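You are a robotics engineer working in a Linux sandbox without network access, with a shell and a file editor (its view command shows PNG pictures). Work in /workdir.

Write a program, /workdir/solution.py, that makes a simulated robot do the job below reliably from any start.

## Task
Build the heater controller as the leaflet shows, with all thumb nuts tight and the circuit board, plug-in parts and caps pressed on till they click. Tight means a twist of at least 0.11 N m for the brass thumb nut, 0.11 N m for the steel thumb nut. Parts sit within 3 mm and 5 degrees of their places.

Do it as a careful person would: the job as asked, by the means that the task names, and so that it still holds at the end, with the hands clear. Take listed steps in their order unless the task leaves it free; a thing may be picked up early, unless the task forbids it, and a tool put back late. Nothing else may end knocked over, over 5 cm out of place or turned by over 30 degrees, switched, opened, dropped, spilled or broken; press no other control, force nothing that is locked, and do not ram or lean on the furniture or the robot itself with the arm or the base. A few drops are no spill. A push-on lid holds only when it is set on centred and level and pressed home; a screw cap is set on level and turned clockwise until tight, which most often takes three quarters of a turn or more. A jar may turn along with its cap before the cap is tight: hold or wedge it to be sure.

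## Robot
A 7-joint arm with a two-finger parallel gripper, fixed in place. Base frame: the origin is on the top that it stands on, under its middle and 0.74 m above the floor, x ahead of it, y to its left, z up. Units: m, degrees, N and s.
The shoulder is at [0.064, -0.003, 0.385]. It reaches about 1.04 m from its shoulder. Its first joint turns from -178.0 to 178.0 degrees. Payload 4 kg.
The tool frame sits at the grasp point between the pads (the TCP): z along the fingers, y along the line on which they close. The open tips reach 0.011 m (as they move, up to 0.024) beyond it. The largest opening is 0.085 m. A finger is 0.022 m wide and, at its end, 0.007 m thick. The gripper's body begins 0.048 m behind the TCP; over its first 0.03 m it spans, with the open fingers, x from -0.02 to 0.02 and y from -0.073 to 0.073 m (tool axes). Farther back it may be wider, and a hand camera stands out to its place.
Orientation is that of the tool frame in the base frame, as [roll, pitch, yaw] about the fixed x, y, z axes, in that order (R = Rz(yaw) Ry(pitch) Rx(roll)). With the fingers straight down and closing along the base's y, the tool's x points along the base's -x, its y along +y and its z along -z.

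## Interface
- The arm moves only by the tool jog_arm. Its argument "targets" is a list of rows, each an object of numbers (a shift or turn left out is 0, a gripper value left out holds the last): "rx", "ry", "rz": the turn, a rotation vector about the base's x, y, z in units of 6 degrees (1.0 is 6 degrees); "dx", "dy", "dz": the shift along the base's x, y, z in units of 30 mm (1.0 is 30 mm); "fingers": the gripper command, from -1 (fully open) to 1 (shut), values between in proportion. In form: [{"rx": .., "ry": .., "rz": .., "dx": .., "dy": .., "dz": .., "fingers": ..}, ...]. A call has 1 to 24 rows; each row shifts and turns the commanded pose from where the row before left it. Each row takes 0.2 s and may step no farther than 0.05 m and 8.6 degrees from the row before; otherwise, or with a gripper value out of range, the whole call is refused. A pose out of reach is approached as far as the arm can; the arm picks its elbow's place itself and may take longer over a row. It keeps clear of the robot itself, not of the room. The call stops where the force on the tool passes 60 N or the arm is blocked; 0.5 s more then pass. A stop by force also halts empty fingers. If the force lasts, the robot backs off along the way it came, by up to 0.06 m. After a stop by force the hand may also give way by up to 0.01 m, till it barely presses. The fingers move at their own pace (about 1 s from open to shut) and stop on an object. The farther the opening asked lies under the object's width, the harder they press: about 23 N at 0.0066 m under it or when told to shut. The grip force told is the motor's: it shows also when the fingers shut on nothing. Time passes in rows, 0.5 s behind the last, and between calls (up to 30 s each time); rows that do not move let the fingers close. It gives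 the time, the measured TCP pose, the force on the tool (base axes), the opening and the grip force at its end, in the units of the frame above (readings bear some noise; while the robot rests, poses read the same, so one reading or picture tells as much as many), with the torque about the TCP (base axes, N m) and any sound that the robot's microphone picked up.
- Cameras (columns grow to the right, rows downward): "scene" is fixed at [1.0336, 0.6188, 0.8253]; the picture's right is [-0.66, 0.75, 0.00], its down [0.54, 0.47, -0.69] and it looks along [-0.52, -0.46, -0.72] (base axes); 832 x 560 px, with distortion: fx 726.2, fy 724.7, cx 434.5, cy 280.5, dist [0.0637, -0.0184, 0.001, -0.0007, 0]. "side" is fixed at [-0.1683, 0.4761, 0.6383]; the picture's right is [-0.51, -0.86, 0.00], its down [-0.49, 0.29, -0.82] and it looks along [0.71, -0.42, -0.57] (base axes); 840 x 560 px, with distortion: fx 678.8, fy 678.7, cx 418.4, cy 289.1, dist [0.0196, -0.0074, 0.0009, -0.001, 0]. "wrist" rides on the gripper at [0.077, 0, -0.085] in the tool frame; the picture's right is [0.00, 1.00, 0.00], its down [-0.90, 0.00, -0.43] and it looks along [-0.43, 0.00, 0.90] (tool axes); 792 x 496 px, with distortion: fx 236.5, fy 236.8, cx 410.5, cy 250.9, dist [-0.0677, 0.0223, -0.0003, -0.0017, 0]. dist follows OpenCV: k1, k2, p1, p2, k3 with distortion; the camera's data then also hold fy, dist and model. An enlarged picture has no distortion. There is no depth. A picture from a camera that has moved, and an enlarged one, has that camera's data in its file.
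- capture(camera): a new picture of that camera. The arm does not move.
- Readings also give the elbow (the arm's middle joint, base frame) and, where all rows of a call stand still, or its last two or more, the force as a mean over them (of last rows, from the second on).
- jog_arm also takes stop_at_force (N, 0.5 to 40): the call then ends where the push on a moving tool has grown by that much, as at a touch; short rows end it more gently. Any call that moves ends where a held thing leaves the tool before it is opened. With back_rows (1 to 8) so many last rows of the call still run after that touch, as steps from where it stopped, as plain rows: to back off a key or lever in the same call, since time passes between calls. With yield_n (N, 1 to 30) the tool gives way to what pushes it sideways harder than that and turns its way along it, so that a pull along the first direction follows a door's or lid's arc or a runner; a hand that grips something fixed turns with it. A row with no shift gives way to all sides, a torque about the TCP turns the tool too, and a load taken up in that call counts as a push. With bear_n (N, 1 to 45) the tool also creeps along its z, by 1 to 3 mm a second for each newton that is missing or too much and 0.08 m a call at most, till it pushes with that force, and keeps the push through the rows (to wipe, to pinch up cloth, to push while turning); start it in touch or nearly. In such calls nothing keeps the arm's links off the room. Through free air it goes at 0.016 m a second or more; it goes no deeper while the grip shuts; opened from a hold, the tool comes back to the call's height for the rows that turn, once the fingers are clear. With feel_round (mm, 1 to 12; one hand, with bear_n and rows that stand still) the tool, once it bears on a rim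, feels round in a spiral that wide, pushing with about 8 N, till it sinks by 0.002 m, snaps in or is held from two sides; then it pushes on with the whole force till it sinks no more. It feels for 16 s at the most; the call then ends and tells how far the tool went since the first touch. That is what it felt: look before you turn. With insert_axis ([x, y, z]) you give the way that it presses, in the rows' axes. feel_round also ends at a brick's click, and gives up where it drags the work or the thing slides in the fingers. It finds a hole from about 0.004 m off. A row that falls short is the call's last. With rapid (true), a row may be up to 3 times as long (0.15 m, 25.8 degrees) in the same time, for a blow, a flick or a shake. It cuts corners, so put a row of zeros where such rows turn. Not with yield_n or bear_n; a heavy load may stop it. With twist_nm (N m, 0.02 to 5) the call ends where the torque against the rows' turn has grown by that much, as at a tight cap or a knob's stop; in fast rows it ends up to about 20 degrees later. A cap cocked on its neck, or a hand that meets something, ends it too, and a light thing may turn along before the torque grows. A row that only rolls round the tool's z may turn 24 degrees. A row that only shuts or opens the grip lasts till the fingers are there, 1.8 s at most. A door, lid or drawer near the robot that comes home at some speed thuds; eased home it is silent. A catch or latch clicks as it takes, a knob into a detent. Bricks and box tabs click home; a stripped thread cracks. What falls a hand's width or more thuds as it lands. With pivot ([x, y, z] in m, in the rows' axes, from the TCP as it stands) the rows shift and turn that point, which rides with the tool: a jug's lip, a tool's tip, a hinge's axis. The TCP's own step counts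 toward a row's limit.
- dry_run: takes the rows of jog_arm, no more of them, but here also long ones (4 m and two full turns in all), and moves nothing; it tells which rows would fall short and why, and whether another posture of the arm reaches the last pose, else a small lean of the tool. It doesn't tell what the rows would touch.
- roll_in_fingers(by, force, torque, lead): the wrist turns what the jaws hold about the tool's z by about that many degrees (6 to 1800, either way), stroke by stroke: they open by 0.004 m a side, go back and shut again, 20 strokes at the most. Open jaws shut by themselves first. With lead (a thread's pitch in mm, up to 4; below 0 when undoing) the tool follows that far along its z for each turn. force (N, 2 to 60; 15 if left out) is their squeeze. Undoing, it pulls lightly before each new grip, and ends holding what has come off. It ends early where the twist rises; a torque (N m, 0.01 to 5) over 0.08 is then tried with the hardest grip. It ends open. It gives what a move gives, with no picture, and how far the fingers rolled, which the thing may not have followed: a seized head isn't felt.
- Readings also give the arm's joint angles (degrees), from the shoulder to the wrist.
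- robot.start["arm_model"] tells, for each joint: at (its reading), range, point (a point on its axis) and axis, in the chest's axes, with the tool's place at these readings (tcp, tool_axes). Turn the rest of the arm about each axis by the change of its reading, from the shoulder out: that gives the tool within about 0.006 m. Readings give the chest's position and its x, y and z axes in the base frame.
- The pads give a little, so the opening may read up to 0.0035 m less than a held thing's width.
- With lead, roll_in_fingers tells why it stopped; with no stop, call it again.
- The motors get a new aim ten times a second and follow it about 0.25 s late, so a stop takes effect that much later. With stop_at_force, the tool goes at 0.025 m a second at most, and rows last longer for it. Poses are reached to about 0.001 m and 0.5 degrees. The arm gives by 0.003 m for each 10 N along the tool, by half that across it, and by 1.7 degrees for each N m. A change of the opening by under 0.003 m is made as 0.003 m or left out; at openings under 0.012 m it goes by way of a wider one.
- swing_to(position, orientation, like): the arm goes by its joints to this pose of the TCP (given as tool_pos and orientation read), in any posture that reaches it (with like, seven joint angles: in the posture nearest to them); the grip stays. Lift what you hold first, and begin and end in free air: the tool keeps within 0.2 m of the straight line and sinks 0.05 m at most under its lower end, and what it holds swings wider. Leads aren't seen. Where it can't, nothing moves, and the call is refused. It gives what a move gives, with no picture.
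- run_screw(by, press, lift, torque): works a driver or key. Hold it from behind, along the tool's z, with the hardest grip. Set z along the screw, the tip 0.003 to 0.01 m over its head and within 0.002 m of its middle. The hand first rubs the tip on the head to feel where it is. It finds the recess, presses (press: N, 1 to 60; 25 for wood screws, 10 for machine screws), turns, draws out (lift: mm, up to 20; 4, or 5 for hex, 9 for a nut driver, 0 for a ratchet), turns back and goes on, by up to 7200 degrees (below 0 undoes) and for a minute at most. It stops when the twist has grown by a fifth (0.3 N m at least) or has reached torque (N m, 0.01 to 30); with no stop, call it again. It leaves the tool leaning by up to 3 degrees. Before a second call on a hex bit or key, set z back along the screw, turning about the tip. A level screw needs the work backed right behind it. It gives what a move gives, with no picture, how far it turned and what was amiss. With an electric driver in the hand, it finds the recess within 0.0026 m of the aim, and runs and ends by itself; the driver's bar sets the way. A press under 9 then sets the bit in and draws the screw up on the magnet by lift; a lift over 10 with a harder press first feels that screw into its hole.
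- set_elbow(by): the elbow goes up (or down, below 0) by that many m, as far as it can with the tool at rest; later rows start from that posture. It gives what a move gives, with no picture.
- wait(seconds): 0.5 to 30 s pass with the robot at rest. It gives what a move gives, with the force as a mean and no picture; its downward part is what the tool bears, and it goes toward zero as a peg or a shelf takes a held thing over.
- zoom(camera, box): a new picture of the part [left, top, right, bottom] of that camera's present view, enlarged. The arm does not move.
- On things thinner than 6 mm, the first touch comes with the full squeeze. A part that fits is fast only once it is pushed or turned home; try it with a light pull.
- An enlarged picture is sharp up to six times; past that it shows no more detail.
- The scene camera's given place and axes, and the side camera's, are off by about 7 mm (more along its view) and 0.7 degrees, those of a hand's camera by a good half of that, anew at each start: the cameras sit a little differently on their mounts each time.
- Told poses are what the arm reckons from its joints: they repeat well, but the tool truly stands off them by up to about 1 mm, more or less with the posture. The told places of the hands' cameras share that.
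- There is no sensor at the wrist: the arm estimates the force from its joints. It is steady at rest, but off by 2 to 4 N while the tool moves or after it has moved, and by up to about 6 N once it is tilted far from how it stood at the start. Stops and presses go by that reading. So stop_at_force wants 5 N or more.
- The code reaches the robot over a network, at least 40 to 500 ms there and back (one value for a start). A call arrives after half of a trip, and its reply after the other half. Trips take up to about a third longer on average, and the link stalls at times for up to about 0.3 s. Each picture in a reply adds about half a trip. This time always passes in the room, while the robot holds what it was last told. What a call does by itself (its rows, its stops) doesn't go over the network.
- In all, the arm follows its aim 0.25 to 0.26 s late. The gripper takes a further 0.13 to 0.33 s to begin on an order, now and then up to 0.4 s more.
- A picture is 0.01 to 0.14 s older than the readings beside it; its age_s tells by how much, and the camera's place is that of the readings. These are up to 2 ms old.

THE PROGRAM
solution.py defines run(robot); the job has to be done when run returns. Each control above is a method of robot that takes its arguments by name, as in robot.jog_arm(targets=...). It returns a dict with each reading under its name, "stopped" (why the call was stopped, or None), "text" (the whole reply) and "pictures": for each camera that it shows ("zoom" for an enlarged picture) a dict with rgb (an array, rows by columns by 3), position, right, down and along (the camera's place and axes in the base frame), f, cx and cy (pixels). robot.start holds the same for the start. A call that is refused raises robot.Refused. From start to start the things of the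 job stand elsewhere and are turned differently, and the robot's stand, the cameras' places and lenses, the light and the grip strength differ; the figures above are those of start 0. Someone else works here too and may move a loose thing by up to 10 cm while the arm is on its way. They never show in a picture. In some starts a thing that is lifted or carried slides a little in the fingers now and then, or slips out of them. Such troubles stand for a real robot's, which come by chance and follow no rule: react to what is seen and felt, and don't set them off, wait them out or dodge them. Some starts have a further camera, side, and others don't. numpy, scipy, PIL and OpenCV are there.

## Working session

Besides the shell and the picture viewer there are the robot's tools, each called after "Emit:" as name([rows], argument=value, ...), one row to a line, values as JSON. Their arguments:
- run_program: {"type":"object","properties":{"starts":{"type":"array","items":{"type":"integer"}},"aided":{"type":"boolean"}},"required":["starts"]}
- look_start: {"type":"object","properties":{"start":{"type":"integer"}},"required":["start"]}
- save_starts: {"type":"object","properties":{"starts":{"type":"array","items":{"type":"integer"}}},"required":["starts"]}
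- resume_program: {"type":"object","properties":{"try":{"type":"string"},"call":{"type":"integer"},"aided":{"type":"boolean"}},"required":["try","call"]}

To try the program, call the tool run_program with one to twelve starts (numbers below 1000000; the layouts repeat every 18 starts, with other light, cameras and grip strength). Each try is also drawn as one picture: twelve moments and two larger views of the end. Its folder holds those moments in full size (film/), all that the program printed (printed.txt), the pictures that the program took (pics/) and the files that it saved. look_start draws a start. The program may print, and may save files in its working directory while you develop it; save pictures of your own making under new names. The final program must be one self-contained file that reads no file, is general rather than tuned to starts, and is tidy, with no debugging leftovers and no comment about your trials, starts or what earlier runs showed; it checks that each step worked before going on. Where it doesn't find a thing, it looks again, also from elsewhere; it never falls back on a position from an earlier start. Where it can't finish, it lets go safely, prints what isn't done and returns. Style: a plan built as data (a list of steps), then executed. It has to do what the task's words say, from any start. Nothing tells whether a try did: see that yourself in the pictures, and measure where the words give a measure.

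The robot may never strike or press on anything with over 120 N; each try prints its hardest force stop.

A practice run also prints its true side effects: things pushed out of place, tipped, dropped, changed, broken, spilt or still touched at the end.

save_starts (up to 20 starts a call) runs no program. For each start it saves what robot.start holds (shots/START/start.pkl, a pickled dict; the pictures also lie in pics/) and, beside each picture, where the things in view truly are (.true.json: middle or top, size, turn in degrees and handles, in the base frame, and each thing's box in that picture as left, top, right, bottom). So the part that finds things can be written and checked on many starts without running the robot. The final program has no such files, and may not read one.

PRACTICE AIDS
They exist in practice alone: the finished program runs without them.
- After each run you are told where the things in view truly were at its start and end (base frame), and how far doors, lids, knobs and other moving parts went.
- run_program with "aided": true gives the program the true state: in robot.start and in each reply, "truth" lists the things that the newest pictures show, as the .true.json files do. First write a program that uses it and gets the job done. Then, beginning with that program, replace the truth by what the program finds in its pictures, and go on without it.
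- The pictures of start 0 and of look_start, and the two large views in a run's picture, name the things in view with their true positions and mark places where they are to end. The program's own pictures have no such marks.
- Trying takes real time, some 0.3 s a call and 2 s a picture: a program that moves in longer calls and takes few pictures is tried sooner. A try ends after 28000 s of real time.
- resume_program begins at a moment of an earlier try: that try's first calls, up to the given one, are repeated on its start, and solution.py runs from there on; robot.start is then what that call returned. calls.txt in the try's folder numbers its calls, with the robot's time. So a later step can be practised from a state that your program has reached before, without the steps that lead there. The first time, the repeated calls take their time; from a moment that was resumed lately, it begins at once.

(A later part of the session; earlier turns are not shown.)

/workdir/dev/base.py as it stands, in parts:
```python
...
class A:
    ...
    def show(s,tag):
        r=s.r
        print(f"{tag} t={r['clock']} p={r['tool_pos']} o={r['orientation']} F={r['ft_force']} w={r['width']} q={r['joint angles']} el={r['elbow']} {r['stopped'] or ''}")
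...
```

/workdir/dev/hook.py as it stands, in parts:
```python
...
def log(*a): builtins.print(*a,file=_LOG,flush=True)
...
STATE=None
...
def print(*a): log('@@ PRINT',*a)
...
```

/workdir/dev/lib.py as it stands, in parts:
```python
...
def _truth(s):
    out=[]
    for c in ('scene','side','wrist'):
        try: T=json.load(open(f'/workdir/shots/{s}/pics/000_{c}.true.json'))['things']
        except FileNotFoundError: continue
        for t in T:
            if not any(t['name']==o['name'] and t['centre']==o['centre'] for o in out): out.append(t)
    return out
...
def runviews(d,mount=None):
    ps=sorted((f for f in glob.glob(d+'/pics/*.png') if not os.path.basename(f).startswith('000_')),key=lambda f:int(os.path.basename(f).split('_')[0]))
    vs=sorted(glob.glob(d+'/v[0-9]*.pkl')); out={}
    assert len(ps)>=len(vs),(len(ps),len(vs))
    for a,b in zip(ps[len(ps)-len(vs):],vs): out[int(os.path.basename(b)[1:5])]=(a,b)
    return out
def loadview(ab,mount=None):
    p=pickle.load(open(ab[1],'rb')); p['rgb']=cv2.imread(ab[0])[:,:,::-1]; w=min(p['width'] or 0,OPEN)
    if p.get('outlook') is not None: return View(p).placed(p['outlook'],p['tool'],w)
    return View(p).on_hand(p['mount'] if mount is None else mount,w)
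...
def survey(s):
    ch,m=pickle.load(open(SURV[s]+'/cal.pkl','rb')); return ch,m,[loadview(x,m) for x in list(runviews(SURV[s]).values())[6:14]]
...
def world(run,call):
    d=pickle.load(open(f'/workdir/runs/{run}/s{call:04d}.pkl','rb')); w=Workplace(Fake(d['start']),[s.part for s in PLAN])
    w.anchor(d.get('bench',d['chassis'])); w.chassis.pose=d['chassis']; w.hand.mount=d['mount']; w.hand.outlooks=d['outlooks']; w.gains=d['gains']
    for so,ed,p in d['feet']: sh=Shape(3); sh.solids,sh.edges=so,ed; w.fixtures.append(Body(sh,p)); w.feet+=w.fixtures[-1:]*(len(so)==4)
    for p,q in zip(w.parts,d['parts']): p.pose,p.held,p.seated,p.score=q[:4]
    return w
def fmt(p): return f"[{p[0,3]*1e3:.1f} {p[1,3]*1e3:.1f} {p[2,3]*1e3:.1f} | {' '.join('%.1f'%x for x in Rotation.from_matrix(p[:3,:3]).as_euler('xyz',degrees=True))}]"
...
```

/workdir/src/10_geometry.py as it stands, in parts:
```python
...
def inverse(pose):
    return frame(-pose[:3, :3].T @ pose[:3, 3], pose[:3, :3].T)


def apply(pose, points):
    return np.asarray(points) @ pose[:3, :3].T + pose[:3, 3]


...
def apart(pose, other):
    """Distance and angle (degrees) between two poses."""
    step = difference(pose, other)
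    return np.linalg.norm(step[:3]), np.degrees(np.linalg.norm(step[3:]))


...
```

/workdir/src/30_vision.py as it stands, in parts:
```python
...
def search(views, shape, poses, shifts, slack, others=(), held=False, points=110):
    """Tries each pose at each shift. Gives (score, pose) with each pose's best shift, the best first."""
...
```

```bash
cd /workdir && cat src/70* src/40*
```

```text
# ------------------------------------------------------------------------------------ handling parts

CARRY_HEIGHT = 0.085        # of a carried part's underside over the chassis' plate
THREAD_PITCH = 0.8          # mm
ATTEMPTS = 10


class Fitter:
    """Takes parts up, carries them, fits them and checks them."""

    def __init__(self, place):
        self.place, self.hand, self.planner = place, place.hand, Planner(place)
        self.grasp = self.origin = None     # how the last part was held, and where it was taken from

    def take(self, part, grasp, access):
        """Closes the fingers on a part that lies at rest."""
        place, hand = self.place, self.hand
        hand.grip(access.opening)
        place.travel(part.pose @ grasp.pose @ shift(z=-APPROACH), access.angles)
        view, seen = hand.look(part.corners, 0.008), Body(part.shape, part.pose)
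        if refine([view], seen, spread(1, 0.15, 0.3, 1), place.obstacles(part), 0.002) > 0.6 * part.score:
            part.pose = seen.pose
        elif part.doubted is None or np.linalg.norm(part.middle - part.doubted) > 0.002:
            part.doubted = part.middle
            raise Trouble(f"the {part.name} is no longer where it was")
        goal = part.pose @ grasp.pose
        blocked = hand.move(goal @ shift(z=-0.022), 0.01) or hand.move(goal, 0.005, stop_at_force=12)
        if not blocked:
            hand.grip(0)
        if blocked or not max(grasp.width - 0.0045, MM) < hand.width < grasp.width + 0.003:
            self.planner.missed.append(goal)
            self.let_go(part, access.opening)
            raise Trouble(f"the {part.name} was not gripped")
        x, _, z = (inverse(hand.tool) @ goal)[:3, 3]
        self.grasp, self.origin = replace(grasp), replace(access, place=part.pose)
        part.pose, part.held = shift(x, 0, z) @ inverse(grasp.pose), True

    def lift(self, part):
        """Raises the held part to where it can be carried, but never the chassis with it."""
        lowest = apply(self.hand.tool, part.corners)[:, 2].min()
        height = max(self.place.bench.pose[2, 3] + CARRY_HEIGHT - lowest, 0.025)
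        if self.hand.rise(height, 0.005, stop_at_force=9) and self.still_held(part):
            self.let_go(part, self.origin.opening)
            raise Trouble(f"the {part.name} is stuck")

    def let_go(self, part, opening):
        """Opens the fingers and draws them out."""
        hand = self.hand
        if part.held:
            part.pose, part.held = hand.tool @ part.pose, False
        if apart(hand.aim, hand.tool)[0] > 0.002:
            hand.move(shift(z=hand.tool[2, 3] - hand.aim[2, 3] - MM) @ hand.aim, 0.004)
        hand.grip(opening)
        hand.move(hand.aim @ shift(z=-APPROACH), 0.012)

    def still_held(self, part):
        """Whether the part is in the fingers; if it has slipped out, it is taken to lie right below."""
        if part.held and self.hand.width < max(self.grasp.width - 0.0045, MM):
            part.pose, part.held = self.hand.tool @ part.pose, False
            part.pose[2, 3] = self.place.level + part.kind.perch * MM - part.shape.lowest(part.pose[2, :3])
        return part.held

    def see_held(self, part, overviews=(), leeway=0.5 * MM):
        """Measures how the part sits in the fingers, and tells if it showed. Past leeway, it has slid or swung."""
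        if not self.still_held(part):
            raise Trouble(f"the {part.name} has slipped out")
        hand, before, firm = self.hand, part.pose, np.r_[np.array([1.0, 0.2, 0.3]) * MM, np.radians([0.5, 2.0, 0.5])]
        views = [hand.look(apply(hand.tool, part.corners), 0.012), *overviews]
        score = refine(views, part, firm, [], 0.002)
        pivot = shift(z=tip_reach(hand.width) - 0.007)
        swung = [pivot @ turn("y", angle) @ inverse(pivot) @ before for angle in np.r_[-40:-10:2, -10:10, 10:41:2]]
        slides = np.arange(-10, 16, 0.25)[:, None] * MM * unit(-hand.tool[2, :3] * (1, 0, 1))
        slides = np.vstack([slides, lattice(np.arange(-8, 8.1, 0.8), [0], np.arange(-8, 12, 0.8)) * MM])
        found = search(views, part.shape, swung, slides, 0.5 * MM, held=True)[:4]
        bodies = [Body(part.shape, pose, held=True) for _, pose in found]
        scores = [refine(views, body, firm / 2, [], 0.001) for body in bodies]
        if not overviews:       # a lone view tells little of the distance along its line of sight
            sight = unit(part.middle - hand.mount[:3, 3])
            scores = [each - 15 * abs((body.middle - part.middle) @ sight) for each, body in zip(scores, bodies)]
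        if max(scores) > score + (0.06 if apart(part.pose, before)[0] < leeway else 0.0):
            score, part.pose = max(scores), bodies[int(np.argmax(scores))].pose
        if match(views[:1], part)[0] < 0.3:
            part.pose = before
            return False
        part.score, self.grasp.pose = max(score, 0.5), inverse(part.pose)
        return True

    def hover(self, access, grasp, height):
        """Brings the hand that high over where it holds a part in this grasp at this place."""
        goal = shift(z=height) @ access.place @ grasp.pose
        angles = self.place.arm.refine(goal, access.angles)
        if angles is None:
            raise NoWay("the arm can't get over the place")
        self.place.travel(goal, angles)

    def set_down(self, part, access):
        """Leaves the held part on the bench. If it meets something too high up, tries a little to either side."""
        hand = self.hand
        self.hover(access, self.grasp, 0.04)
        self.see_held(part)
        for aside in (0, 0, 1.5, -1.5, 3, -3, 4.5, -4.5, 0):
            goal = access.place @ shift(y=aside * MM) @ self.grasp.pose
            hand.move(shift(z=0.02) @ goal, 0.012)
            hand.move(shift(z=-0.7 * MM) @ goal, 0.003, stop_at_force=7)
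            if hand.tool[2, 3] < goal[2, 3] + 0.007 or not self.still_held(part):
                break
        self.let_go(part, access.opening)

    def first_access(self, part, aims):
        """The first of the aims that can be met with the part as it is held: (rank, access)."""
        for rank, (allowed, targets) in enumerate(aims):
            if allowed(self.grasp) < np.inf:
                access = self.planner.best_access(part, self.grasp, targets(self.grasp))
                if access.cost < np.inf:
                    return rank, access
        return len(aims), self.origin

    def drag(self, part):
        """Draws a part that the fingers can't get round into the open, by pressing lightly on its top."""
        hand, (tool, angles, pull) = self.hand, self.planner.way_out(part)
        hand.grip(0)
        self.hover(Access(0.0, tool, angles), Grasp(IDENTITY, 0.0), 0.03)
        hand.rise(-0.045, 0.003, stop_at_force=6)
        hand.move(shift(*pull) @ hand.aim, 0.004, bear_n=6)
        hand.rise(0.03)
        part.pose = shift(*pull) @ part.pose

    def pick_up(self, part, step, seats):
        """Finds the part and takes it for the most useful aim that can be met. Gives the aims."""
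        place, planner = self.place, self.planner
        for _ in range(4):
            place.locate(part)
            if part.kind.is_panel and not (part.oriented and min(map(lean, part.guises)) < 15):
                place.measure_feet(part)
            aims = planner.aims(part, step, seats)
            if choice := planner.choose(part, aims):
                part.pose = choice[1].place
                self.take(part, *choice)
                self.lift(part)
                self.see_held(part, leeway=1.3 * MM)
                return aims
            if not place.check_neighbours(part):
                self.drag(part)
        raise Trouble(f"there is no way to take the {part.name}")

    def fetch(self, part, step, seats):
        """Gets the part into the hand in a grasp that suits its seat, regrasping as needed."""
        for _ in range(5):
            aims = self.planner.aims(part, step, seats) if part.held else self.pick_up(part, step, seats)
            rank, access = self.first_access(part, aims)
            if rank == 0:
                return access
            self.set_down(part, access)
        raise Trouble(f"the {part.name} won't come upright")

    def align(self, part, step, receiver, access):
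        """Brings the held part just over its seat, by pictures that show both, and notes the seat as seen."""
        place, hand = self.place, self.hand
        relative, views = step.nearest_seat(receiver, access.place), []
        for count in range(5):
            around = apply(receiver.pose @ relative, part.shape.corners)
            views.append(hand.look(np.vstack([around, around + step.entry * MM * UP]), 0.03))
            overviews = hand.watch(np.vstack([place.chassis.corners, apply(hand.tool, part.corners)]))
            if count == 0:
                place.follow_chassis(overviews)
                if apart(receiver.pose @ relative, access.place)[0] > 0.006:
                    raise Trouble("the chassis has been moved")
            seen = place.sighted(receiver, views, part)
            for view in overviews:
                view.camera = seen @ inverse(receiver.pose) @ view.camera
            if not self.see_held(part, overviews):
                raise Trouble(f"the {part.name} can't be made out in the fingers")
            access.place = seen @ relative
            goal = shift(z=(step.entry + 2.5) * MM) @ access.place @ self.grasp.pose
            corners = apply(part.pose, part.shape.corners[:8])
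            miss = apply(goal, corners) - apply(hand.tool, corners)
            if count == 4 or np.linalg.norm(miss[:, :2], axis=1).max() < step.play * MM and miss[:, 2].min() > -0.002:
                break
            if count == 0 and miss[:, 2].mean() < -0.006:
                hand.move(goal, 0.008)
            else:
                error = difference(goal, hand.tool)
                hand.move(nudged(hand.aim, error * (0.75 if np.abs(miss).max() < 0.0015 else 1)), 0.004)

    def put_in(self, part, step, receiver, access):
        """Lowers the held part into its seat, or as far as it goes onto its thread."""
        hand, rim = self.hand, (step.entry - 2.5) * MM

        def height():
            return (hand.tool @ part.pose)[2, 3] - access.place[2, 3] if self.still_held(part) else 0.0

        self.hover(access, self.grasp, (step.entry + 22) * MM)
        for attempt in range(4):
            self.align(part, step, receiver, access)
            hand.heard = ""
            hand.rise(-height() - 0.003, 0.004, stop_at_force=7)
            if attempt and height() > rim:
                hand.feel(12, 2)
            if step.fastening == "press" and not hand.clicked and self.still_held(part):
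                hand.rise(-height() - 0.013, 0.002, stop_at_force=22)
                if not hand.clicked:
                    self.see_held(part)
            elif step.fastening == "lay" and 0.0025 < height() < rim:
                hand.rise(-height() - 0.005, 0.004, stop_at_force=12)
            if not self.still_held(part):
                raise Trouble(f"the {part.name} has slipped out")
            if hand.clicked or height() < (rim / 2 if step.fastening == "lay" else rim):
                return
            if hand.move(shift(z=(step.entry + 5) * MM) @ access.place @ self.grasp.pose, 0.005, stop_at_force=9):
                return
        raise Trouble(f"the {part.name} does not go in")

    def push(self, part, access, force):
        """Presses on the middle of a part with the shut fingers."""
        hand = self.hand
        top = frame((0, 0, part.shape.corners[:, 2].max()), self.grasp.pose[:3, :3]) @ shift(z=-tip_reach(0))
        over = max(part.pose[2, 3] - access.place[2, 3], 0) + 0.015
        hand.grip(0)
        self.hover(access, Grasp(top, 0.0), over)
        hand.rise(-over - 0.02, 0.003, stop_at_force=force)
        hand.move(shift(z=over + 0.03) @ access.place @ top, 0.012)

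    def lay(self, part, access):
        """Lets go of the part, or eases it down if it has been let go of too high."""
        if part.held:
            self.let_go(part, access.opening)
        else:
            self.push(part, access, 12)
        return True

    def press(self, part, access):
        """Lets go and, if the part hasn't clicked yet, pushes it home. Tells if it clicked."""
        if part.held:
            self.let_go(part, access.opening)
        if not self.hand.clicked:
            self.push(part, access, 38)
        return self.hand.clicked

    def screw(self, part, access):
        """Runs a nut down its stud and tightens it, then once more and harder. Tells if it got tight."""
        hand, stops = self.hand, 0
        if not part.held:
            self.take(part, self.grasp, access)
        for _ in range(7):
            stopped = hand.do("roll_in_fingers", by=900, force=15 + 10 * stops, torque=0.14 + 0.06 * stops, lead=THREAD_PITCH)
            stops = stops + 1 if "twist" in (stopped or "") else 0
            if stops == 2 or hand.width < 0.01:
                break
            centred = access.place[:3, 3] + (self.grasp.pose[2, 3] + MM) * UP
            hand.move(frame(centred, hand.aim[:3, :3]), 0.002, stop_at_force=8)
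        self.let_go(part, access.opening)
        return stops == 2

    def check(self, part, step, receiver, access):
        """Looks at the part from two sides and tells whether it sits in its seat."""
        place, hand, relative = self.place, self.hand, step.nearest_seat(receiver, access.place)
        part.pose = access.place
        views = [hand.look(part.corners, 0.025)]
        with suppress(NoWay):
            place.travel(*place.vantage(part, views))
            views.append(hand.look(part.corners, 0.025))
        place.follow_chassis(hand.watch(place.chassis.corners))
        part.pose, others = receiver.pose @ relative, place.obstacles(part)
        seat = place.sighted(receiver, views, part) @ relative
        shifts = grid(0.0015, 0.0005, np.arange(-1.5, step.entry + 6, 0.5) * MM)
        part.pose = search(views, part.shape, [seat], shifts, 0.0005, others, points=200)[0][1]
        part.score = refine(views, part, spread(0.7, 1, 1, 1), others, 0.001)
        miss, angle = difference(part.pose, seat)[:3], apart(part.pose, seat)[1]
        access.place = receiver.pose @ relative
        part.pose = access.place @ inverse(seat) @ part.pose
        part.started = part.score > 0.45 and miss[2] < (step.entry - 1.5) * MM
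        return part.score > 0.45 and np.hypot(*miss[:2]) < 0.0035 and abs(miss[2]) < 0.002 and angle < 4

    def recover(self, part, afresh):
        """Gets the hand back into free air after a trouble; to begin afresh, puts the part back where it was."""
        with suppress(Trouble):
            if not self.still_held(part):
                self.hand.rise(0.03)
                return
            self.lift(part)
            if afresh:
                self.set_down(part, self.origin)

    def fit_part(self, part, step):
        """Does one step of the plan and tells whether it worked."""
        receiver = next((other for other in self.place.parts if other.name == step.onto), self.place.chassis)
        fasten, access = {"lay": self.lay, "press": self.press, "screw": self.screw}[step.fastening], None
        for attempt in range(ATTEMPTS):
            try:
                if not part.started:
                    access = self.fetch(part, step, step.seats(receiver))
                    self.put_in(part, step, receiver, access)
                part.started = False
                fast = fasten(part, access)
                if not self.check(part, step, receiver, access):
                    raise Trouble(f"the {part.name} does not sit right")
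                if not fast:
                    raise Trouble(f"the {part.name} is not fast yet")
                part.seated = True
                return True
            except Trouble as trouble:
                print(f"Trouble: {trouble}.")
                self.recover(part, afresh=attempt % 2 == 1)
        return False

    def withdraw(self):
        """Puts down whatever is still in the fingers and takes the hand clear."""
        part = self.place.held
        with suppress(Trouble):
            if part and self.still_held(part):
                self.set_down(part, self.origin)
        with suppress(Trouble):
            if part and self.still_held(part):
                self.hand.rise(self.place.level - self.hand.tool[2, 3], 0.005, stop_at_force=6)
                self.let_go(part, self.origin.opening)
            self.hand.rise(0.08)


# ----------------------------------------------------------------------------------------- the arm

class Arm:
    """The arm's kinematics, from the model that the robot tells. Joint angles are in radians."""

    def __init__(self, start):
        model, chest = start["arm_model"], frame(start["chest position"], np.transpose(start["chest axes"]))
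        self.rest, self.limits = np.radians(model["at"]), np.radians(model["range"])
        self.points, self.axes = apply(chest, model["point"]), unit(np.array(model["axis"]) @ chest[:3, :3].T)
        self.tool = chest @ frame(model["tcp"], Rotation.from_matrix(np.transpose(model["tool_axes"])).as_matrix())
        self.skews = np.cross(np.eye(3), self.axes[:, None])
        self.shoulder = np.r_[self.points[0, :2], self.points[1, 2]]
        self.links = np.linalg.norm(np.diff(np.vstack([self.points[1::2], self.tool[:3, 3]]), axis=0), axis=1)

    def forward(self, angles):
        """The tool's pose, and each joint's point and axis."""
        change = (angles - self.rest)[:, None, None]
        turns = np.eye(3) + np.sin(change) * self.skews + (1 - np.cos(change)) * self.skews @ self.skews
        rotation, offset, points, axes = np.eye(3), np.zeros(3), np.zeros((7, 3)), np.zeros((7, 3))
        for k in range(7):
            points[k], axes[k] = rotation @ self.points[k] + offset, rotation @ self.axes[k]
            rotation = rotation @ turns[k]
            offset = points[k] - rotation @ self.points[k]
        return frame(offset, rotation) @ self.tool, points, axes

    def refine(self, pose, angles):
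        """Joint angles near the given ones that reach the pose, or None."""
        for _ in range(12):
            tool, points, axes = self.forward(angles)
            miss = np.r_[pose[:3, 3] - tool[:3, 3], 0.3 * cv2.Rodrigues(pose[:3, :3] @ tool[:3, :3].T)[0].ravel()]
            if np.linalg.norm(miss) < 0.3 * MM:
                return angles
            jacobian = np.vstack([np.cross(axes, tool[:3, 3] - points).T, 0.3 * axes.T])
            angles = angles + jacobian.T @ np.linalg.solve(jacobian @ jacobian.T + 1e-5 * np.eye(6), miss)
        return None

    def solutions(self, pose, swivel):
        """The postures that reach the pose with the elbow swivelled that many degrees from straight up."""
        upper, lower, hand = self.links
        to_wrist = pose[:3, 3] - hand * pose[:3, 2] - self.shoulder
        span = np.linalg.norm(to_wrist)
        bend = (span ** 2 - upper ** 2 - lower ** 2) / (2 * upper * lower)
        if abs(bend) > 1:
            return
        along = to_wrist / span
        up = Rotation.from_rotvec(along * np.radians(swivel)).apply(unit(UP - along[2] * along))
        share = (upper + lower * bend) / span
        to_elbow, across = share * along + np.sqrt(1 - share ** 2) * up, np.cross(up, along)
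        upper_arm = np.column_stack([np.cross(across, to_elbow), across, to_elbow])
        forearm = upper_arm @ turn("y", np.degrees(np.arccos(bend)))[:3, :3]
        seed = np.r_[self.zyz(upper_arm) * (1, 1, -1), np.arccos(bend),
                     self.zyz(forearm.T @ pose[:3, :3] * (-1, -1, 1)) * (-1, 1, -1)]
        angles = self.refine(pose, seed)
        if angles is not None:
            flipped = angles * (1, 1, 1, 1, 1, -1, 1) + np.array([0, 0, 0, 0, 1, 0, 1]) * np.pi
            yield from (np.radians(wrapped(np.degrees(each))) for each in (angles, flipped))

    @staticmethod
    def zyz(rotation):
        return np.array([np.arctan2(rotation[1, 2], rotation[0, 2]), np.arccos(np.clip(rotation[2, 2], -1, 1)),
                         np.arctan2(rotation[2, 1], -rotation[2, 0])])

    def strain(self, angles):
        """How awkward a posture is: near a joint's limit, stretched out or with a straight wrist."""
        room = np.degrees(np.minimum(angles - self.limits[:, 0], self.limits[:, 1] - angles))
        elbow, roll, wrist = np.degrees(np.abs(angles[3:6]))
        if room.min() < 3 or elbow < 16 or wrist < 6:
            return np.inf
        return np.sum(np.maximum(20 - room, 0)) + max(35 - elbow, 0) + 2 * max(20 - wrist, 0) + 0.1 * roll

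    def posture(self, poses):
        """The easiest posture at the first pose from which the arm can go on through the others: (strain, angles)."""
        best = np.inf, None
        for swivel in (0, -20, 20, -40, 40):
            if best[0] < abs(swivel) / 2:
                break
            for first in self.solutions(poses[0], swivel):
                angles, worst = first, self.strain(first)
                for pose in poses[1:]:
                    angles = self.refine(pose, angles) if worst < np.inf else None
                    worst = np.inf if angles is None else max(worst, self.strain(angles))
                if worst + abs(swivel) / 2 < best[0]:
                    best = worst + abs(swivel) / 2, first
        return best

    def forearm_balls(self, angles):
        points = self.forward(angles)[1]
        return np.column_stack([np.linspace(points[3], points[5], 6), np.full(6, 0.05)])


def moved(pose, balls):
    return np.column_stack([apply(pose, balls[:, :3]), balls[:, 3]])


def clearance(balls, bodies, enough=0.03):
    """The least gap between the balls and the bodies, counted up to enough."""
    centre = balls[:, :3].mean(0)
    extent = np.max(np.linalg.norm(balls[:, :3] - centre, axis=1) + balls[:, 3])
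    for body in bodies:
        rotation, origin = body.pose[:3, :3], body.pose[:3, 3]
        if max(np.abs((centre - origin) @ rotation - body.shape.middle) - body.shape.half) > extent + enough:
            continue
        local = (balls[:, :3] - origin) @ rotation
        near = np.all(np.abs(local - body.shape.middle) < body.shape.half + balls[:, 3:] + enough, axis=1)
        if near.any():
            enough = min(enough, np.min(body.shape.distance(local[near]) - balls[near, 3]))
    return enough


class Trouble(Exception):
    """A step went wrong in a way that another attempt may mend."""


class NoWay(Trouble):
    """The arm can't get there, or the robot has refused to."""


class Hand:
    """The robot's controls in metres and poses, with its latest readings.

    tool is where the hand is measured to be, aim is where it was last sent, and outlooks are the fixed cameras' poses.
    """

    def __init__(self, robot):
        self.robot, self.mount, self.lenses = robot, MOUNT, robot.start["pictures"]
        self.outlooks = {name: View(lens).camera for name, lens in self.lenses.items() if name != "wrist"}
        self.reply, self.tool, self.aim, self.heard = None, None, None, ""
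        self._read(robot.start)

    def _read(self, reply, aim=None):
        rotation = Rotation.from_euler("xyz", reply["orientation"], degrees=True)
        self.reply, self.tool = reply, frame(reply["tool_pos"], rotation.as_matrix())
        followed = aim is not None and not reply["stopped"] and apart(aim, self.tool)[0] < 0.02
        self.aim = aim if followed else self.tool
        self.heard += f"{reply.get('heard') or ''} "

    @property
    def angles(self):
        return np.radians(self.reply["joint angles"])

    @property
    def width(self):
        return float(np.clip(self.reply["width"], 0, OPEN))

    @property
    def clicked(self):
        return "snap" in self.heard or "click" in self.heard

    def do(self, control, aim=None, **arguments):
        """Calls a control and tells why it stopped, if it did."""
        try:
            self._read(getattr(self.robot, control)(**arguments), aim)
        except self.robot.Refused as refusal:
            raise NoWay(f"{control} was refused: {refusal}") from refusal
        return self.reply["stopped"]

    def move(self, goal, stride=0.025, **options):
        """Goes straight to the goal, in rows no longer than stride."""
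        distance, angle = apart(goal, self.aim)
        count = min(int(max(distance / stride, angle / 6)) + 1, 24)
        step = difference(goal, self.aim) / count * np.repeat([1 / 0.03, np.degrees(1) / 6], 3)
        row = dict(zip(("dx", "dy", "dz", "rx", "ry", "rz"), step.tolist()))
        return self.do("jog_arm", goal, targets=[row] * count, **options)

    def rise(self, height, stride=0.025, **options):
        return self.move(shift(z=height) @ self.aim, stride, **options)

    def swing(self, goal, angles):
        orientation = Rotation.from_matrix(goal[:3, :3]).as_euler("xyz", degrees=True)
        return self.do("swing_to", goal, position=goal[:3, 3].tolist(), orientation=orientation.tolist(),
                       like=np.degrees(angles).tolist())

    def grip(self, opening):
        self.do("jog_arm", self.aim, targets=[{"fingers": float(np.clip(1 - 2 * opening / OPEN, -1, 1))}])

    def feel(self, force, radius):
        """Bears down on a rim and feels round for the hole."""
        return self.do("jog_arm", targets=[{}] * 4, bear_n=force, feel_round=radius, insert_axis=[0, 0, -1])

    def zoom(self, name, camera, points, margin):
        """A picture of the named camera, enlarged to show these points with a margin round them."""
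        lens, local = self.lenses[name], apply(inverse(camera), points)
        local[:, 2] = np.maximum(local[:, 2], 0.02)
        local[:, :2] = np.clip(local[:, :2], -2 * local[:, 2:], 2 * local[:, 2:])
        size = np.array(lens["rgb"].shape[1::-1])
        matrix = np.array([[lens["f"], 0, lens["cx"]], [0, lens["f"], lens["cy"]], [0, 0, 1]])
        pixels = cv2.projectPoints(local, np.zeros(3), np.zeros(3), matrix, lens.get("dist"))[0][:, 0]
        border = margin * lens["f"] / local[:, 2:]
        low, high = np.maximum((pixels - border).min(0), 0), np.minimum((pixels + border).max(0), size)
        half = size / 2 * np.clip(np.max((high - low) / size), 1 / 6, 0.9)
        middle = np.clip((low + high) / 2, half, size - half)
        box = np.round(np.r_[middle - half, middle + half]).astype(int).tolist()
        return self.robot.zoom(camera=name, box=box)["pictures"]["zoom"]

    def look(self, points=None, margin=0.01):
        """A view of the hand camera: of these points, or all that it shows."""
        if points is None:
            return View(self.robot.capture(camera="wrist")["pictures"]["wrist"]).on_hand(self.mount, self.width)
        view = View(self.zoom("wrist", self.tool @ self.mount, points, margin)).on_hand(self.mount, self.width)
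        self.tool = view.tool
        return view

    def watch(self, points, margin=0.01):
        """A view of these points from each fixed camera."""
        return [View(self.zoom(name, camera, points, margin)).placed(camera, self.tool, self.width)
                for name, camera in self.outlooks.items()]
```

```bash
cd /workdir && cat dev/hook.py dev/lib.py dev/t_fallen.py dev/x_drop.py dev/resume.py dev/sum.sh dev/lg.sh; ls runs | tr '\n' ' '; df -h /workdir | tail -1
```

```text
# ======== DEV HOOKS
import warnings; warnings.simplefilter('ignore')
import sys, builtins, pickle, time as _time, traceback
_LOG=open('log.txt','w'); _T0=_time.time(); VIEWS=[]
def log(*a): builtins.print(*a,file=_LOG,flush=True)
def fmt(p): return f"[{p[0,3]*1e3:.2f} {p[1,3]*1e3:.2f} {p[2,3]*1e3:.2f} | {' '.join('%.2f'%x for x in Rotation.from_matrix(p[:3,:3]).as_euler('xyz',degrees=True))}]"
def fd(e): return f"[{' '.join('%.2f'%x for x in e[:3]*1e3)} | {' '.join('%.2f'%x for x in np.degrees(e[3:]))}]"
NC=[0]; WP=[None]
STATE=None
class Spy:
    def __init__(s,r):
        s._r=r; s.start=r.start; s.Refused=r.Refused
        if STATE:
            s.start=dict(STATE['start'],**{k:v for k,v in r.start.items() if k!='pictures'}); NC[0]=STATE['call']
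            for q in s.start['pictures'].values(): q['rgb']=np.zeros(q['rgb'],np.uint8)
    def __getattr__(s,n):
        def f(**k):
            try: r=getattr(s._r,n)(**k)
            except s._r.Refused as e:
                NC[0]+=1; log(f'#{NC[0]} {n} REFUSED {e} {k}'); raise
            NC[0]+=1
            if n in('zoom','capture'):
                p=dict(list(r['pictures'].values())[0]); p.update(tool=WP[0].hand.tool,width=WP[0].hand.width,mount=WP[0].hand.mount if WP[0] else None,outlook=WP[0].hand.outlooks.get(k['camera']))
                log(f'#{NC[0]} {n} {k["camera"]}')
                if SAVE:
                    q=dict(p); q['rgb']=None; pickle.dump(q,open(f'v{NC[0]:04d}.pkl','wb'))
                return r
            a={x:y for x,y in k.items() if x not in('targets','position','orientation','like')}
            if 'targets' in k:
                t=k['targets']; a['n']=len(t); a['d']=[round(sum(x.get(c,0) for x in t)*30,2) for c in('dx','dy','dz')]
                if 'fingers' in t[-1]: a['w']=round((1-t[-1]['fingers'])*42.5,1)
            if 'like' in k: a['err']=round(float(np.abs(np.array(k['like'])-r['joint angles']).max()),1)
            T=frame(r['tool_pos'],Rotation.from_euler('xyz',r['orientation'],degrees=True).as_matrix())
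            if WP[0] is not None and WP[0].bench.pose is not None: T=inverse(WP[0].bench.pose)@T
            std=('clock','tool_pos','orientation','ft_force','mean force','moment','width','gripper_force','joint angles','elbow','stopped','text','pictures','truth','chest position','chest axes',"joints allow a turn about the tool's z of")
            ex={x:y for x,y in r.items() if x not in std and not x.startswith('stopped')}
            log(f"#{NC[0]} t={r['clock']:.0f}/{_time.time()-_T0:.0f} {n} {a} -> [{' '.join('%.1f'%x for x in T[:3,3]*1e3)}] F={r['ft_force']} w={r['width']*1e3:.1f} g={r['gripper_force']} {(r['stopped'] or '').replace('the force on the tool changed by as much as was asked','TOUCH').split('; the commanded')[0]} {ex or ''}"+(f" M={r['moment']}" if n=='roll_in_fingers' or 'twist_nm' in k else ''))
            if TEXT: log('   '+r['text'].replace('\n',' ; '))
            return r
        return f
SAVE=True; TEXT=False
_refine=refine
def refine(views,body,sigma,others,miss):
    p0=body.pose; r=_refine(views,body,sigma,others,miss)
    if sys._getframe(1).f_code.co_name not in('best_fit','find_panels','see_held','<listcomp>','check','find_fallen','settle','find_mark'):
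        log(f'   fit[{sys._getframe(1).f_code.co_name}] {getattr(body,"name","body")} {r:.2f} moved {fd(difference(body.pose,p0))} at {fmt(body.pose if body.held else inverse(WP[0].bench.pose)@body.pose)}')
    return r
def traced(cls,name,show=None):
    f=getattr(cls,name)
    def g(self,*a,**k):
        t=_time.time(); who=next((x.name for x in a if isinstance(x,Part)),'')
        try: r=f(self,*a,**k)
        except Exception as e: log(f'== {name} {who} RAISED {type(e).__name__} {e}'); raise
        if not (name=='best_grasp' and sys._getframe(1).f_code.co_name=='on_end'): log(f'== {name} {who} {_time.time()-t:.0f}s',show(self,r,*a) if show else ''); return r
    setattr(cls,name,g)
def pp(p): return 'None' if p.pose is None else fmt(p.pose if p.held else inverse(WP[0].bench.pose)@p.pose)
traced(Workplace,'inspect',lambda s,r,p:f'{r} {p.score:.2f} {pp(p)} lean {lean(p.pose):.0f} or {p.oriented}')
traced(Workplace,'survey',lambda s,r:''.join(f'\n     {p.name} {pp(p)}' for p in s.parts))
traced(Planner,'best_grasp',lambda s,r,*a:f'cost {r[0]:.1f}'+(f' tilt {r[1].tilt:.0f} w {r[1].width*1e3:.1f} open {r[2].opening*1e3:.1f} gcost {r[1].cost:.1f} {fmt(r[1].pose)}' if r[1] else ''))
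def save_state(w,tag):
    pickle.dump(dict(chassis=w.chassis.pose,bench=w.bench.pose,mount=w.hand.mount,outlooks=w.hand.outlooks,gains=w.gains,feet=[(f.shape.solids,f.shape.edges,f.pose) for f in w.fixtures[5:]],parts=[(p.pose,p.held,p.seated,p.score) for p in w.parts],start={k:(v if k!='pictures' else {n:dict(q,rgb=q['rgb'].shape) for n,q in v.items()}) for k,v in w.hand.robot.start.items()}),open(f's{NC[0]:04d}.pkl','wb'))
    log('#### STATE',NC[0],tag)
def load_state(w,d):
    w.anchor(d.get('bench',d['chassis'])); w.chassis.pose=d['chassis']; w.hand.mount=d['mount']; w.hand.outlooks=d['outlooks']; w.gains=d['gains']
    for so,ed,p in d['feet']: sh=Shape(3); sh.solids,sh.edges=so,ed; w.fixtures.append(Body(sh,p)); w.feet+=w.fixtures[-1:]*(len(so)==4)
    for p,q in zip(w.parts,d['parts']): p.pose,p.held,p.seated,p.score=q


def tr_step():
    f=Fitter.fit_part
    def g(self,part,step):
        save_state(self.place,'begin '+part.name); t=_time.time()
        r=f(self,part,step); log('@@ DONE' if r else '@@ FAILED',part.name,pp(part),f'{_time.time()-t:.0f}s'); return r
    Fitter.fit_part=g
    rc=Fitter.recover
    def rr(self,part,*a,**k):
        log('@@ TROUBLE',part.name,sys.exc_info()[1]); return rc(self,part,*a,**k)
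    Fitter.recover=rr
tr_step()
_sc=sight_chassis
def sight_chassis(views,ch,reach):
    r=_sc(views,ch,reach)
    if reach>0.03: log(f'== fixed camera {r[0]:.2f}',fd(difference(r[1],ch.pose)))
    return r
traced(Fitter,'drag'); traced(Planner,'way_out',lambda s,r,p:f'{fmt(inverse(WP[0].bench.pose)@r[0])} pull {np.round(r[2]@WP[0].bench.pose[:3,:3]*1e3)}'); traced(Planner,'on_end',lambda s,r,*a:' '.join('%.0f'%c for c,_ in r)); traced(Workplace,'sifted',lambda s,r,v,k,f:' '.join(fmt(inverse(WP[0].bench.pose)@p) for p in r[:3]))
traced(Fitter,'set_down',lambda s,r,p,a:fmt(inverse(WP[0].bench.pose)@a.place)); traced(Fitter,'take'); traced(Fitter,'align',lambda s,r,p,st,rc,a:'seat '+fmt(inverse(WP[0].bench.pose)@a.place)+' tool_z_at_seat %.1f'%((inverse(WP[0].bench.pose)@a.place@s.grasp.pose)[2,3]*1e3)); traced(Fitter,'check',lambda s,r,p,*a:f'{r} {p.score:.2f} '+fmt(inverse(WP[0].chassis.pose)@p.pose)); traced(Fitter,'see_held',lambda s,r,p,*a:f'{p.score:.2f} '+fmt(p.pose))
def print(*a): log('@@ PRINT',*a)
_Workplace=Workplace
def Workplace(robot,names):
    w=_Workplace(Spy(robot),names); WP[0]=w
    if STATE:
        load_state(w,STATE); w.find_chassis=w.calibrate=w.survey=lambda:None
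    return w
_run=run
def run(robot):
    try: _run(robot)
    except Exception: log('@@ CRASH',traceback.format_exc()); builtins.print('CRASH')
    builtins.print('seated',sum(p.seated for p in WP[0].parts),'troubles',sum('@@ TROUBLE' in l for l in open('log.txt')))
import glob, pickle, sys, json, time
for f in sorted(glob.glob('/workdir/src/*.py')): exec(compile(open(f).read(),f,'exec'))
def _truth(s):
    out=[]
    for c in ('scene','side','wrist'):
        try: T=json.load(open(f'/workdir/shots/{s}/pics/000_{c}.true.json'))['things']
        except FileNotFoundError: continue
        for t in T:
            if not any(t['name']==o['name'] and t['centre']==o['centre'] for o in out): out.append(t)
    return out
def matpose(s):
    lid=[t for t in _truth(s) if 'lid' in t['name']][0]; a=round(wrapped(lid['yaw']-180)/45)*45
    return shift(*lid['centre'][:2])@turn('z',a)@shift(-0.76,0.045)
def true_chassis(s): return matpose(s)@shift(0.522,-0.010,0.0177)
def start(s): return pickle.load(open(f'/workdir/shots/{s}/start.pkl','rb'))
def overlay(view,bodies,others=(),k=1):
    im=cv2.resize(view.rgb[:,:,::-1],None,fx=k,fy=k)
    for b in bodies:
        p,uv,n=view.edges(b,others)
        if not len(p): continue
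        d,g=view.nearest_edges(uv,n,3)
        for (a,c),e,gg in zip(uv,d,g): cv2.circle(im,(int(round(k*(a+.5)-.5)),int(round(k*(c+.5)-.5))),1,(0,255,0) if gg and abs(e)<1.2 else (0,0,255),-1)
    return im
import os
def runviews(d,mount=None):
    ps=sorted((f for f in glob.glob(d+'/pics/*.png') if not os.path.basename(f).startswith('000_')),key=lambda f:int(os.path.basename(f).split('_')[0]))
    vs=sorted(glob.glob(d+'/v[0-9]*.pkl')); out={}
    assert len(ps)>=len(vs),(len(ps),len(vs))
    for a,b in zip(ps[len(ps)-len(vs):],vs): out[int(os.path.basename(b)[1:5])]=(a,b)
    return out
def loadview(ab,mount=None):
    p=pickle.load(open(ab[1],'rb')); p['rgb']=cv2.imread(ab[0])[:,:,::-1]; w=min(p['width'] or 0,OPEN)
    if p.get('outlook') is not None: return View(p).placed(p['outlook'],p['tool'],w)
    return View(p).on_hand(p['mount'] if mount is None else mount,w)
SURV={0:'runs/006_start0',**{s:f'runs/007_start{s}' for s in (1,2,3,4,7,8,9,10,11,13,14,15)}}
def survey(s):
    ch,m=pickle.load(open(SURV[s]+'/cal.pkl','rb')); return ch,m,[loadview(x,m) for x in list(runviews(SURV[s]).values())[6:14]]
class Fake:
    def __init__(s,st):
        s.start=dict(st); s.start['pictures']={n:dict(q,rgb=np.zeros(q['rgb'],np.uint8)) for n,q in st['pictures'].items()}
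def world(run,call):
    d=pickle.load(open(f'/workdir/runs/{run}/s{call:04d}.pkl','rb')); w=Workplace(Fake(d['start']),[s.part for s in PLAN])
    w.anchor(d.get('bench',d['chassis'])); w.chassis.pose=d['chassis']; w.hand.mount=d['mount']; w.hand.outlooks=d['outlooks']; w.gains=d['gains']
    for so,ed,p in d['feet']: sh=Shape(3); sh.solids,sh.edges=so,ed; w.fixtures.append(Body(sh,p)); w.feet+=w.fixtures[-1:]*(len(so)==4)
    for p,q in zip(w.parts,d['parts']): p.pose,p.held,p.seated,p.score=q[:4]
    return w
def fmt(p): return f"[{p[0,3]*1e3:.1f} {p[1,3]*1e3:.1f} {p[2,3]*1e3:.1f} | {' '.join('%.1f'%x for x in Rotation.from_matrix(p[:3,:3]).as_euler('xyz',degrees=True))}]"
def unfmt(s):
    a=[float(x) for x in s.strip('[]').replace('|',' ').split()]; return frame(np.array(a[:3])*MM,Rotation.from_euler('xyz',a[3:],degrees=True).as_matrix())
import warnings; warnings.simplefilter('ignore')
import sys; sys.path.insert(0,'/workdir/dev')
from lib import *
import re
cases=[]
for s in (0,1,9,10,12,16):
    d=f'018_start{s}'; log=open('runs/'+d+'/log.txt').read()
    for m in list(re.finditer(r'#### STATE (\d+) dropped (.*)',log))[:2]: cases.append((d,int(m.group(1)),m.group(2),None))
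cases+=[('020_start23',None,'vent panel',[856,861,859]),('017_start8',None,'black panel',[742,745,747])]
sel=[int(a) for a in sys.argv[2:]]; out=[]
for i in sel:
    d,c,name,ks=cases[i]; R=runviews('runs/'+d)
    if c is None: c=max(int(f[-8:-4]) for f in glob.glob(f'runs/{d}/s*.pkl') if int(f[-8:-4])<ks[0])
    w=world(d,c); ks=sorted(j for j in R if j>c)[:2] if ks is None else [min(R,key=lambda j:abs(j-k)) for k in ks]
    views=[loadview(R[k]) for k in ks]; part=[p for p in w.parts if p.name==name and not p.seated][0]
    spot=views[0].at_height(views[0].size/2,w.level); t=time.time()
    r=find_fallen(views,part.kind,spot,0.08,w.obstacles(part))
    print(i,d,name,f'{time.time()-t:.0f}s',fmt(inverse(w.bench.pose)@r[0][1]),' '.join(f'{a:.2f}/{np.linalg.norm(apply(p,part.shape.middle)-apply(r[0][1],part.shape.middle))*1e3:.0f}' for a,p in r[:8]),flush=True)
    out+=[cv2.resize(overlay(v,[Body(part.shape,r[0][1])],w.obstacles(part)),(380,238),interpolation=cv2.INTER_AREA) for v in views[:2]]
while len(out)%4: out.append(out[0]*0)
cv2.imwrite(sys.argv[1],np.vstack([np.hstack(out[i:i+4]) for i in range(0,len(out),4)]))

# drop experiment: let go of parts on their way and photograph them
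def run(robot):
    try: _drop(robot)
    except Exception: log('@@ CRASH',traceback.format_exc()); builtins.print('CRASH')
def _drop(robot):
    place=Workplace(robot,[s.part for s in PLAN]); fitter=Fitter(place); hand=place.hand
    rng=np.random.default_rng(int(abs(robot.start['pictures']['scene']['cx'])*1000))
    place.find_chassis(); place.calibrate(); place.survey()
    for step,part in zip(PLAN,place.parts):
        if not any(k in part.name for k in ONLY): continue
        try:
            save_state(place,'before '+part.name)
            place.locate(part); aims=list(fitter.planner.aims(part,step,step.seats(place.chassis)))
            _,grasp,access=fitter.planner.best_grasp(part,part.pose,*aims[0]); fitter.take(part,grasp,access)
            if rng.random()<0.5: hand.rise(rng.uniform(0.02,0.09),0.005)
            else:
                fitter.lift(part); acc=fitter.first_access(part,aims)[1]
                goal=shift(z=0.09)@acc.place@grasp.pose; s=rng.uniform(0.1,0.9)
                stop=hand.angles+s*(place.arm.refine(goal,acc.angles)-hand.angles); place.travel(place.arm.forward(stop)[0],stop)
            rel=hand.tool@part.pose; hand.grip(hand.width+0.006); hand.grip(0)
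            log('@@ DROP',part.name,fmt(inverse(place.bench.pose)@rel)); part.held=False; part.pose=rel
            save_state(place,'dropped '+part.name)
            spot=np.r_[part.middle[:2],place.level]; part.pose=None; hand.rise(0.06); hand.grip(OPEN)
            for k in (0,3):
                with suppress(NoWay):
                    place.travel(*place.viewpoint(spot,0.26,np.roll(place.outward(spot),-k),bias=20)); hand.look(spot[None],0.085)
            r=hand.robot._r.start
        except Trouble as t: log('@@ TROUBLE',t); fitter.recover(part)
import sys,pickle,base64,os,re
d,c,script=sys.argv[1],int(sys.argv[2]),sys.argv[3]
st=pickle.load(open(f'{d}/s{c:04d}.pkl','rb')); st['start']={k:v for k,v in st['start'].items() if k not in('text','truth')}; st['call']=c
open('/tmp/state.py','w').write(f"import base64\nSTATE=pickle.loads(base64.b64decode({base64.b64encode(pickle.dumps(st))!r}))\n")
os.system(f'./build.sh /tmp/state.py {script}')
#!/bin/bash
# sum.sh RUNNO : troubles and failures of each start of a run
for d in runs/$1_*; do echo "-- $d: $(grep -c '@@ DONE' $d/log.txt) done, $(grep -o '^#[0-9]* t=[0-9/]*' $d/log.txt | tail -1)"; awk '/^#[0-9]/{n=$1} /@@ (TROUBLE|FAILED|CRASH)/{print "  " n, substr($0,4,150)} /^(Traceback|[A-Za-z]*Error)/{print "  " substr($0,1,200)}' $d/log.txt; done
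#!/bin/bash
# lg.sh RUN FROM TO : compact log between two call numbers
awk -v a=$2 -v b=$3 '/^#[0-9]/{n=substr($1,2)+0} n>=a&&n<=b' $1/log.txt | grep -v -E "zoom|best_access|^     [a-z]" | sed -E "s/ t=[0-9]+\/[0-9]+//; s/jog_arm //; s/'n': //; s/'d': //; s/\[0, 0, 0\], //; s/stop_at_force/saf/; s/'//g; s/ g=[0-9.-]+//; s/ +$//" | cut -c1-${4:-170}
002_start0 003_start0 004_start0 005_start0 006_start0 007_start1 007_start10 007_start11 007_start13 007_start14 007_start15 007_start2 007_start3 007_start4 007_start7 007_start8 007_start9 008_start0 008_start4 009_start0 010_start0 011_start0 011_start11 011_start4 012_start0 012_start1 013_start0 013_start1 013_start11 013_start2 013_start3 013_start4 013_start5 013_start6 014_start6 015_start1 015_start14 016_start0 016_start11 016_start15 016_start2 016_start3 016_start4 016_start5 016_start6 017_start1 017_start10 017_start12 017_start13 017_start14 017_start16 017_start17 017_start7 017_start8 017_start9 018_start0 018_start1 018_start10 018_start12 018_start16 018_start9 020_start18 020_start20 020_start21 020_start22 020_start23 020_start24 020_start29 020_start33 /dev/vda        252G   11G   71G  13% /
```

```bash
cd /workdir && python3 - <<'E'
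import re
s=open('dev/hook.py').read()
s=s.replace("""show(self,r,*a) if show else ''); return r""","""show(self,r,*a) if show else '')
        return r""").replace("""sys._getframe(1).f_code.co_name=='on_end')""","""'on_end' in (sys._getframe(1).f_code.co_name,sys._getframe(2).f_code.co_name))""")
open('dev/hook.py','w').write(s)
E
python3 --version; ls runs/020_start21 | grep -v '^[vs][0-9]' ; head -c 1500 runs/020_start21/printed.txt; grep -n "STATE" runs/020_start21/log.txt | head -3; grep -A20 "== survey" runs/020_start21/log.txt; ls shots | tr '\n' ' '; python3 -c "
import json; print(json.load(open('/workdir/shots/3/pics/000_scene.true.json'))['things'][:3])"
```

```text
Python 3.13.15
calls.txt
film
film.png
log.txt
pics
printed.txt
solution.py
no side
seated 8 troubles 8
58:#### STATE 36 begin heat sink
111:#### STATE 72 begin relay
196:#### STATE 130 begin brass nut
== survey  173s 
     heat sink [342.74 125.62 -6.58 | 0.44 0.03 61.81]
     relay [244.69 138.61 -6.67 | -0.01 -0.61 93.64]
     brass nut [-265.58 160.10 -5.44 | 4.37 -5.87 -4.10]
     brass nut [-123.38 83.25 -7.01 | -3.15 0.59 -1.93]
     circuit board [-200.89 140.29 2.09 | 0.25 0.19 0.08]
     red plug [185.33 183.91 0.45 | 25.62 89.02 73.57]
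     blue plug [235.96 192.85 -6.55 | 4.97 -0.33 55.14]
     yellow plug [-310.21 221.27 -8.12 | 89.98 4.28 -67.38]
     purple plug [-108.99 224.76 -12.64 | -7.90 63.52 -76.43]
     silver panel [-236.43 -42.08 -6.68 | 2.97 0.31 0.05]
     black panel [-236.02 -98.17 -6.46 | -2.27 0.05 0.15]
     vent panel [-214.80 65.55 -6.10 | -1.60 0.39 0.12]
     vent panel [-254.94 12.28 -6.26 | -1.83 0.41 0.11]
     lid [237.71 -33.71 0.65 | 0.03 -0.12 0.09]
     steel nut [-257.80 -168.74 -6.39 | 1.16 0.99 2.18]
     steel nut [-109.58 212.04 -8.44 | 179.18 86.35 14.93]
     green cap [-272.31 103.65 -6.32 | -0.60 1.64 -2.92]
     orange cap [-134.04 17.43 6.15 | -179.32 0.71 -5.14]
#### STATE 36 begin heat sink
#37 t=109/209 jog_arm {'n': 1, 'd': [0, 0, 0], 'w': 85.0} -> [-282.5 -74.8 238.4] F=[-0.6, -1.5, -0.9] w=85.3 g=0.0  
0 1 10 11 12 13 14 15 16 17 18 19 2 20 21 22 23 24 29 3 33 4 5 6 7 8 9 [{'name': 'gold heat sink', 'centre': [0.865, 0.164, 0.017], 'size': [0.048, 0.08, 0.012], 'yaw': 61.0, 'tilt': 0, 'foot_top_z': [0.011, 0.023], 'box': [191, 302, 249, 343]}, {'name': 'white relay', 'centre': [0.767, 0.177, 0.021], 'size': [0.043, 0.06, 0.02], 'yaw': -86.0, 'tilt': 0, 'foot_top_z': [0.011, 0.031], 'box': [257, 298, 301, 334]}, {'name': 'silver socket panel', 'centre': [0.287, -0.001, 0.036], 'size': [0.167, 0.008, 0.05], 'yaw': -180.0, 'tilt': 2, 'foot_top_z': [0.011, 0.061], 'box': [483, 131, 581, 165]}]
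```

```bash
cd /workdir && cat > dev/t_survey.py <<'E'
import sys; sys.path.insert(0,'/workdir/dev')
from lib import *
import lib,re
for run in sys.argv[1:]:
    s=int(run.split('start')[1]); log=open(f'runs/{run}/log.txt').read()
    c=int(re.search(r'#### STATE (\d+) begin heat',log).group(1)); w=world(run,c); R=runviews('runs/'+run)
    wr=[int(m.group(1)) for m in re.finditer(r'^#(\d+) zoom wrist',log,re.M) if int(m.group(1))<=c][6:]
    views=[loadview(R[k]) for k in wr]
    old=[p.pose for p in w.parts]
    for p in w.parts: p.pose=None
    w.fixtures=w.fixtures[:5]; w.feet=[]; w.sweep=lambda *a:views; t=time.time(); w.survey()
    T=lib._truth(s); out=[]
    for p,o in zip(w.parts,old):
        key=p.name.split()[0] if p.name!='circuit board' else 'circuit'
        kind=p.name.split()[-1]
        cand=[x for x in T if key in x['name'] and (kind in x['name'] or kind in('sink','relay','board'))]
        def err(pose):
            if pose is None: return 'None'
            if not cand: return '?'
            return '%.0f'%min(np.linalg.norm(apply(pose,p.shape.middle)-x['centre'])*1e3 for x in cand)
        e,eo=err(p.pose),err(o)
        if e=='None' or (e!='?' and int(e)>5) or (e=='?' and o is not None and apart(o,p.pose)[0]>0.004) or eo=='None' or (eo!='?' and int(eo)>5): out.append(f'{p.name}: new {e} old {eo}'+(f' ({fmt(inverse(w.bench.pose)@p.pose)})' if p.pose is not None and e!=eo else ''))
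    print(run,len(views),f'{time.time()-t:.0f}s',len(w.feet),'; '.join(out),flush=True)
E
python3 -c "
import sys; sys.path.insert(0,'dev')
import lib
print([t['name'] for t in lib._truth(21)])"
export OMP_NUM_THREADS=1 OPENBLAS_NUM_THREADS=1
(timeout 550 python3 dev/t_survey.py 020_start18 020_start21 020_start20 020_start22 > /tmp/a.txt 2>&1 &) ; timeout 550 python3 dev/t_survey.py 020_start23 020_start24 020_start29 020_start33 > /tmp/b.txt 2>&1; sleep 10; cat /tmp/a.txt /tmp/b.txt
```

```text
['gold heat sink', 'white relay', 'silver socket panel', 'black mains panel', 'teal vent panel', 'teal vent panel', 'black controller lid', 'brass thumb nut', 'brass thumb nut', 'green circuit board', 'red fuse', 'blue timer module', 'yellow capacitor', 'purple sensor module', 'steel thumb nut', 'steel thumb nut']
020_start18 8 113s 4 steel nut: new 1 old 308 ([-169.7 191.9 -6.3 | 4.4 -4.7 -0.6]); steel nut: new 308 old 1 ([216.8 193.4 -11.9 | -177.5 84.2 -0.4]); green cap: new ? old ?
020_start21 8 95s 4 blue plug: new ? old ?; steel nut: new 103 old 103
020_start20 8 121s 4 
020_start23 8 88s 4 
020_start24 8 110s 4 
020_start29 8 113s 4 heat sink: new 2 old 10 ([365.3 106.8 -7.5 | -9.3 -8.2 -127.6])
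020_start33 8 106s 4 
```

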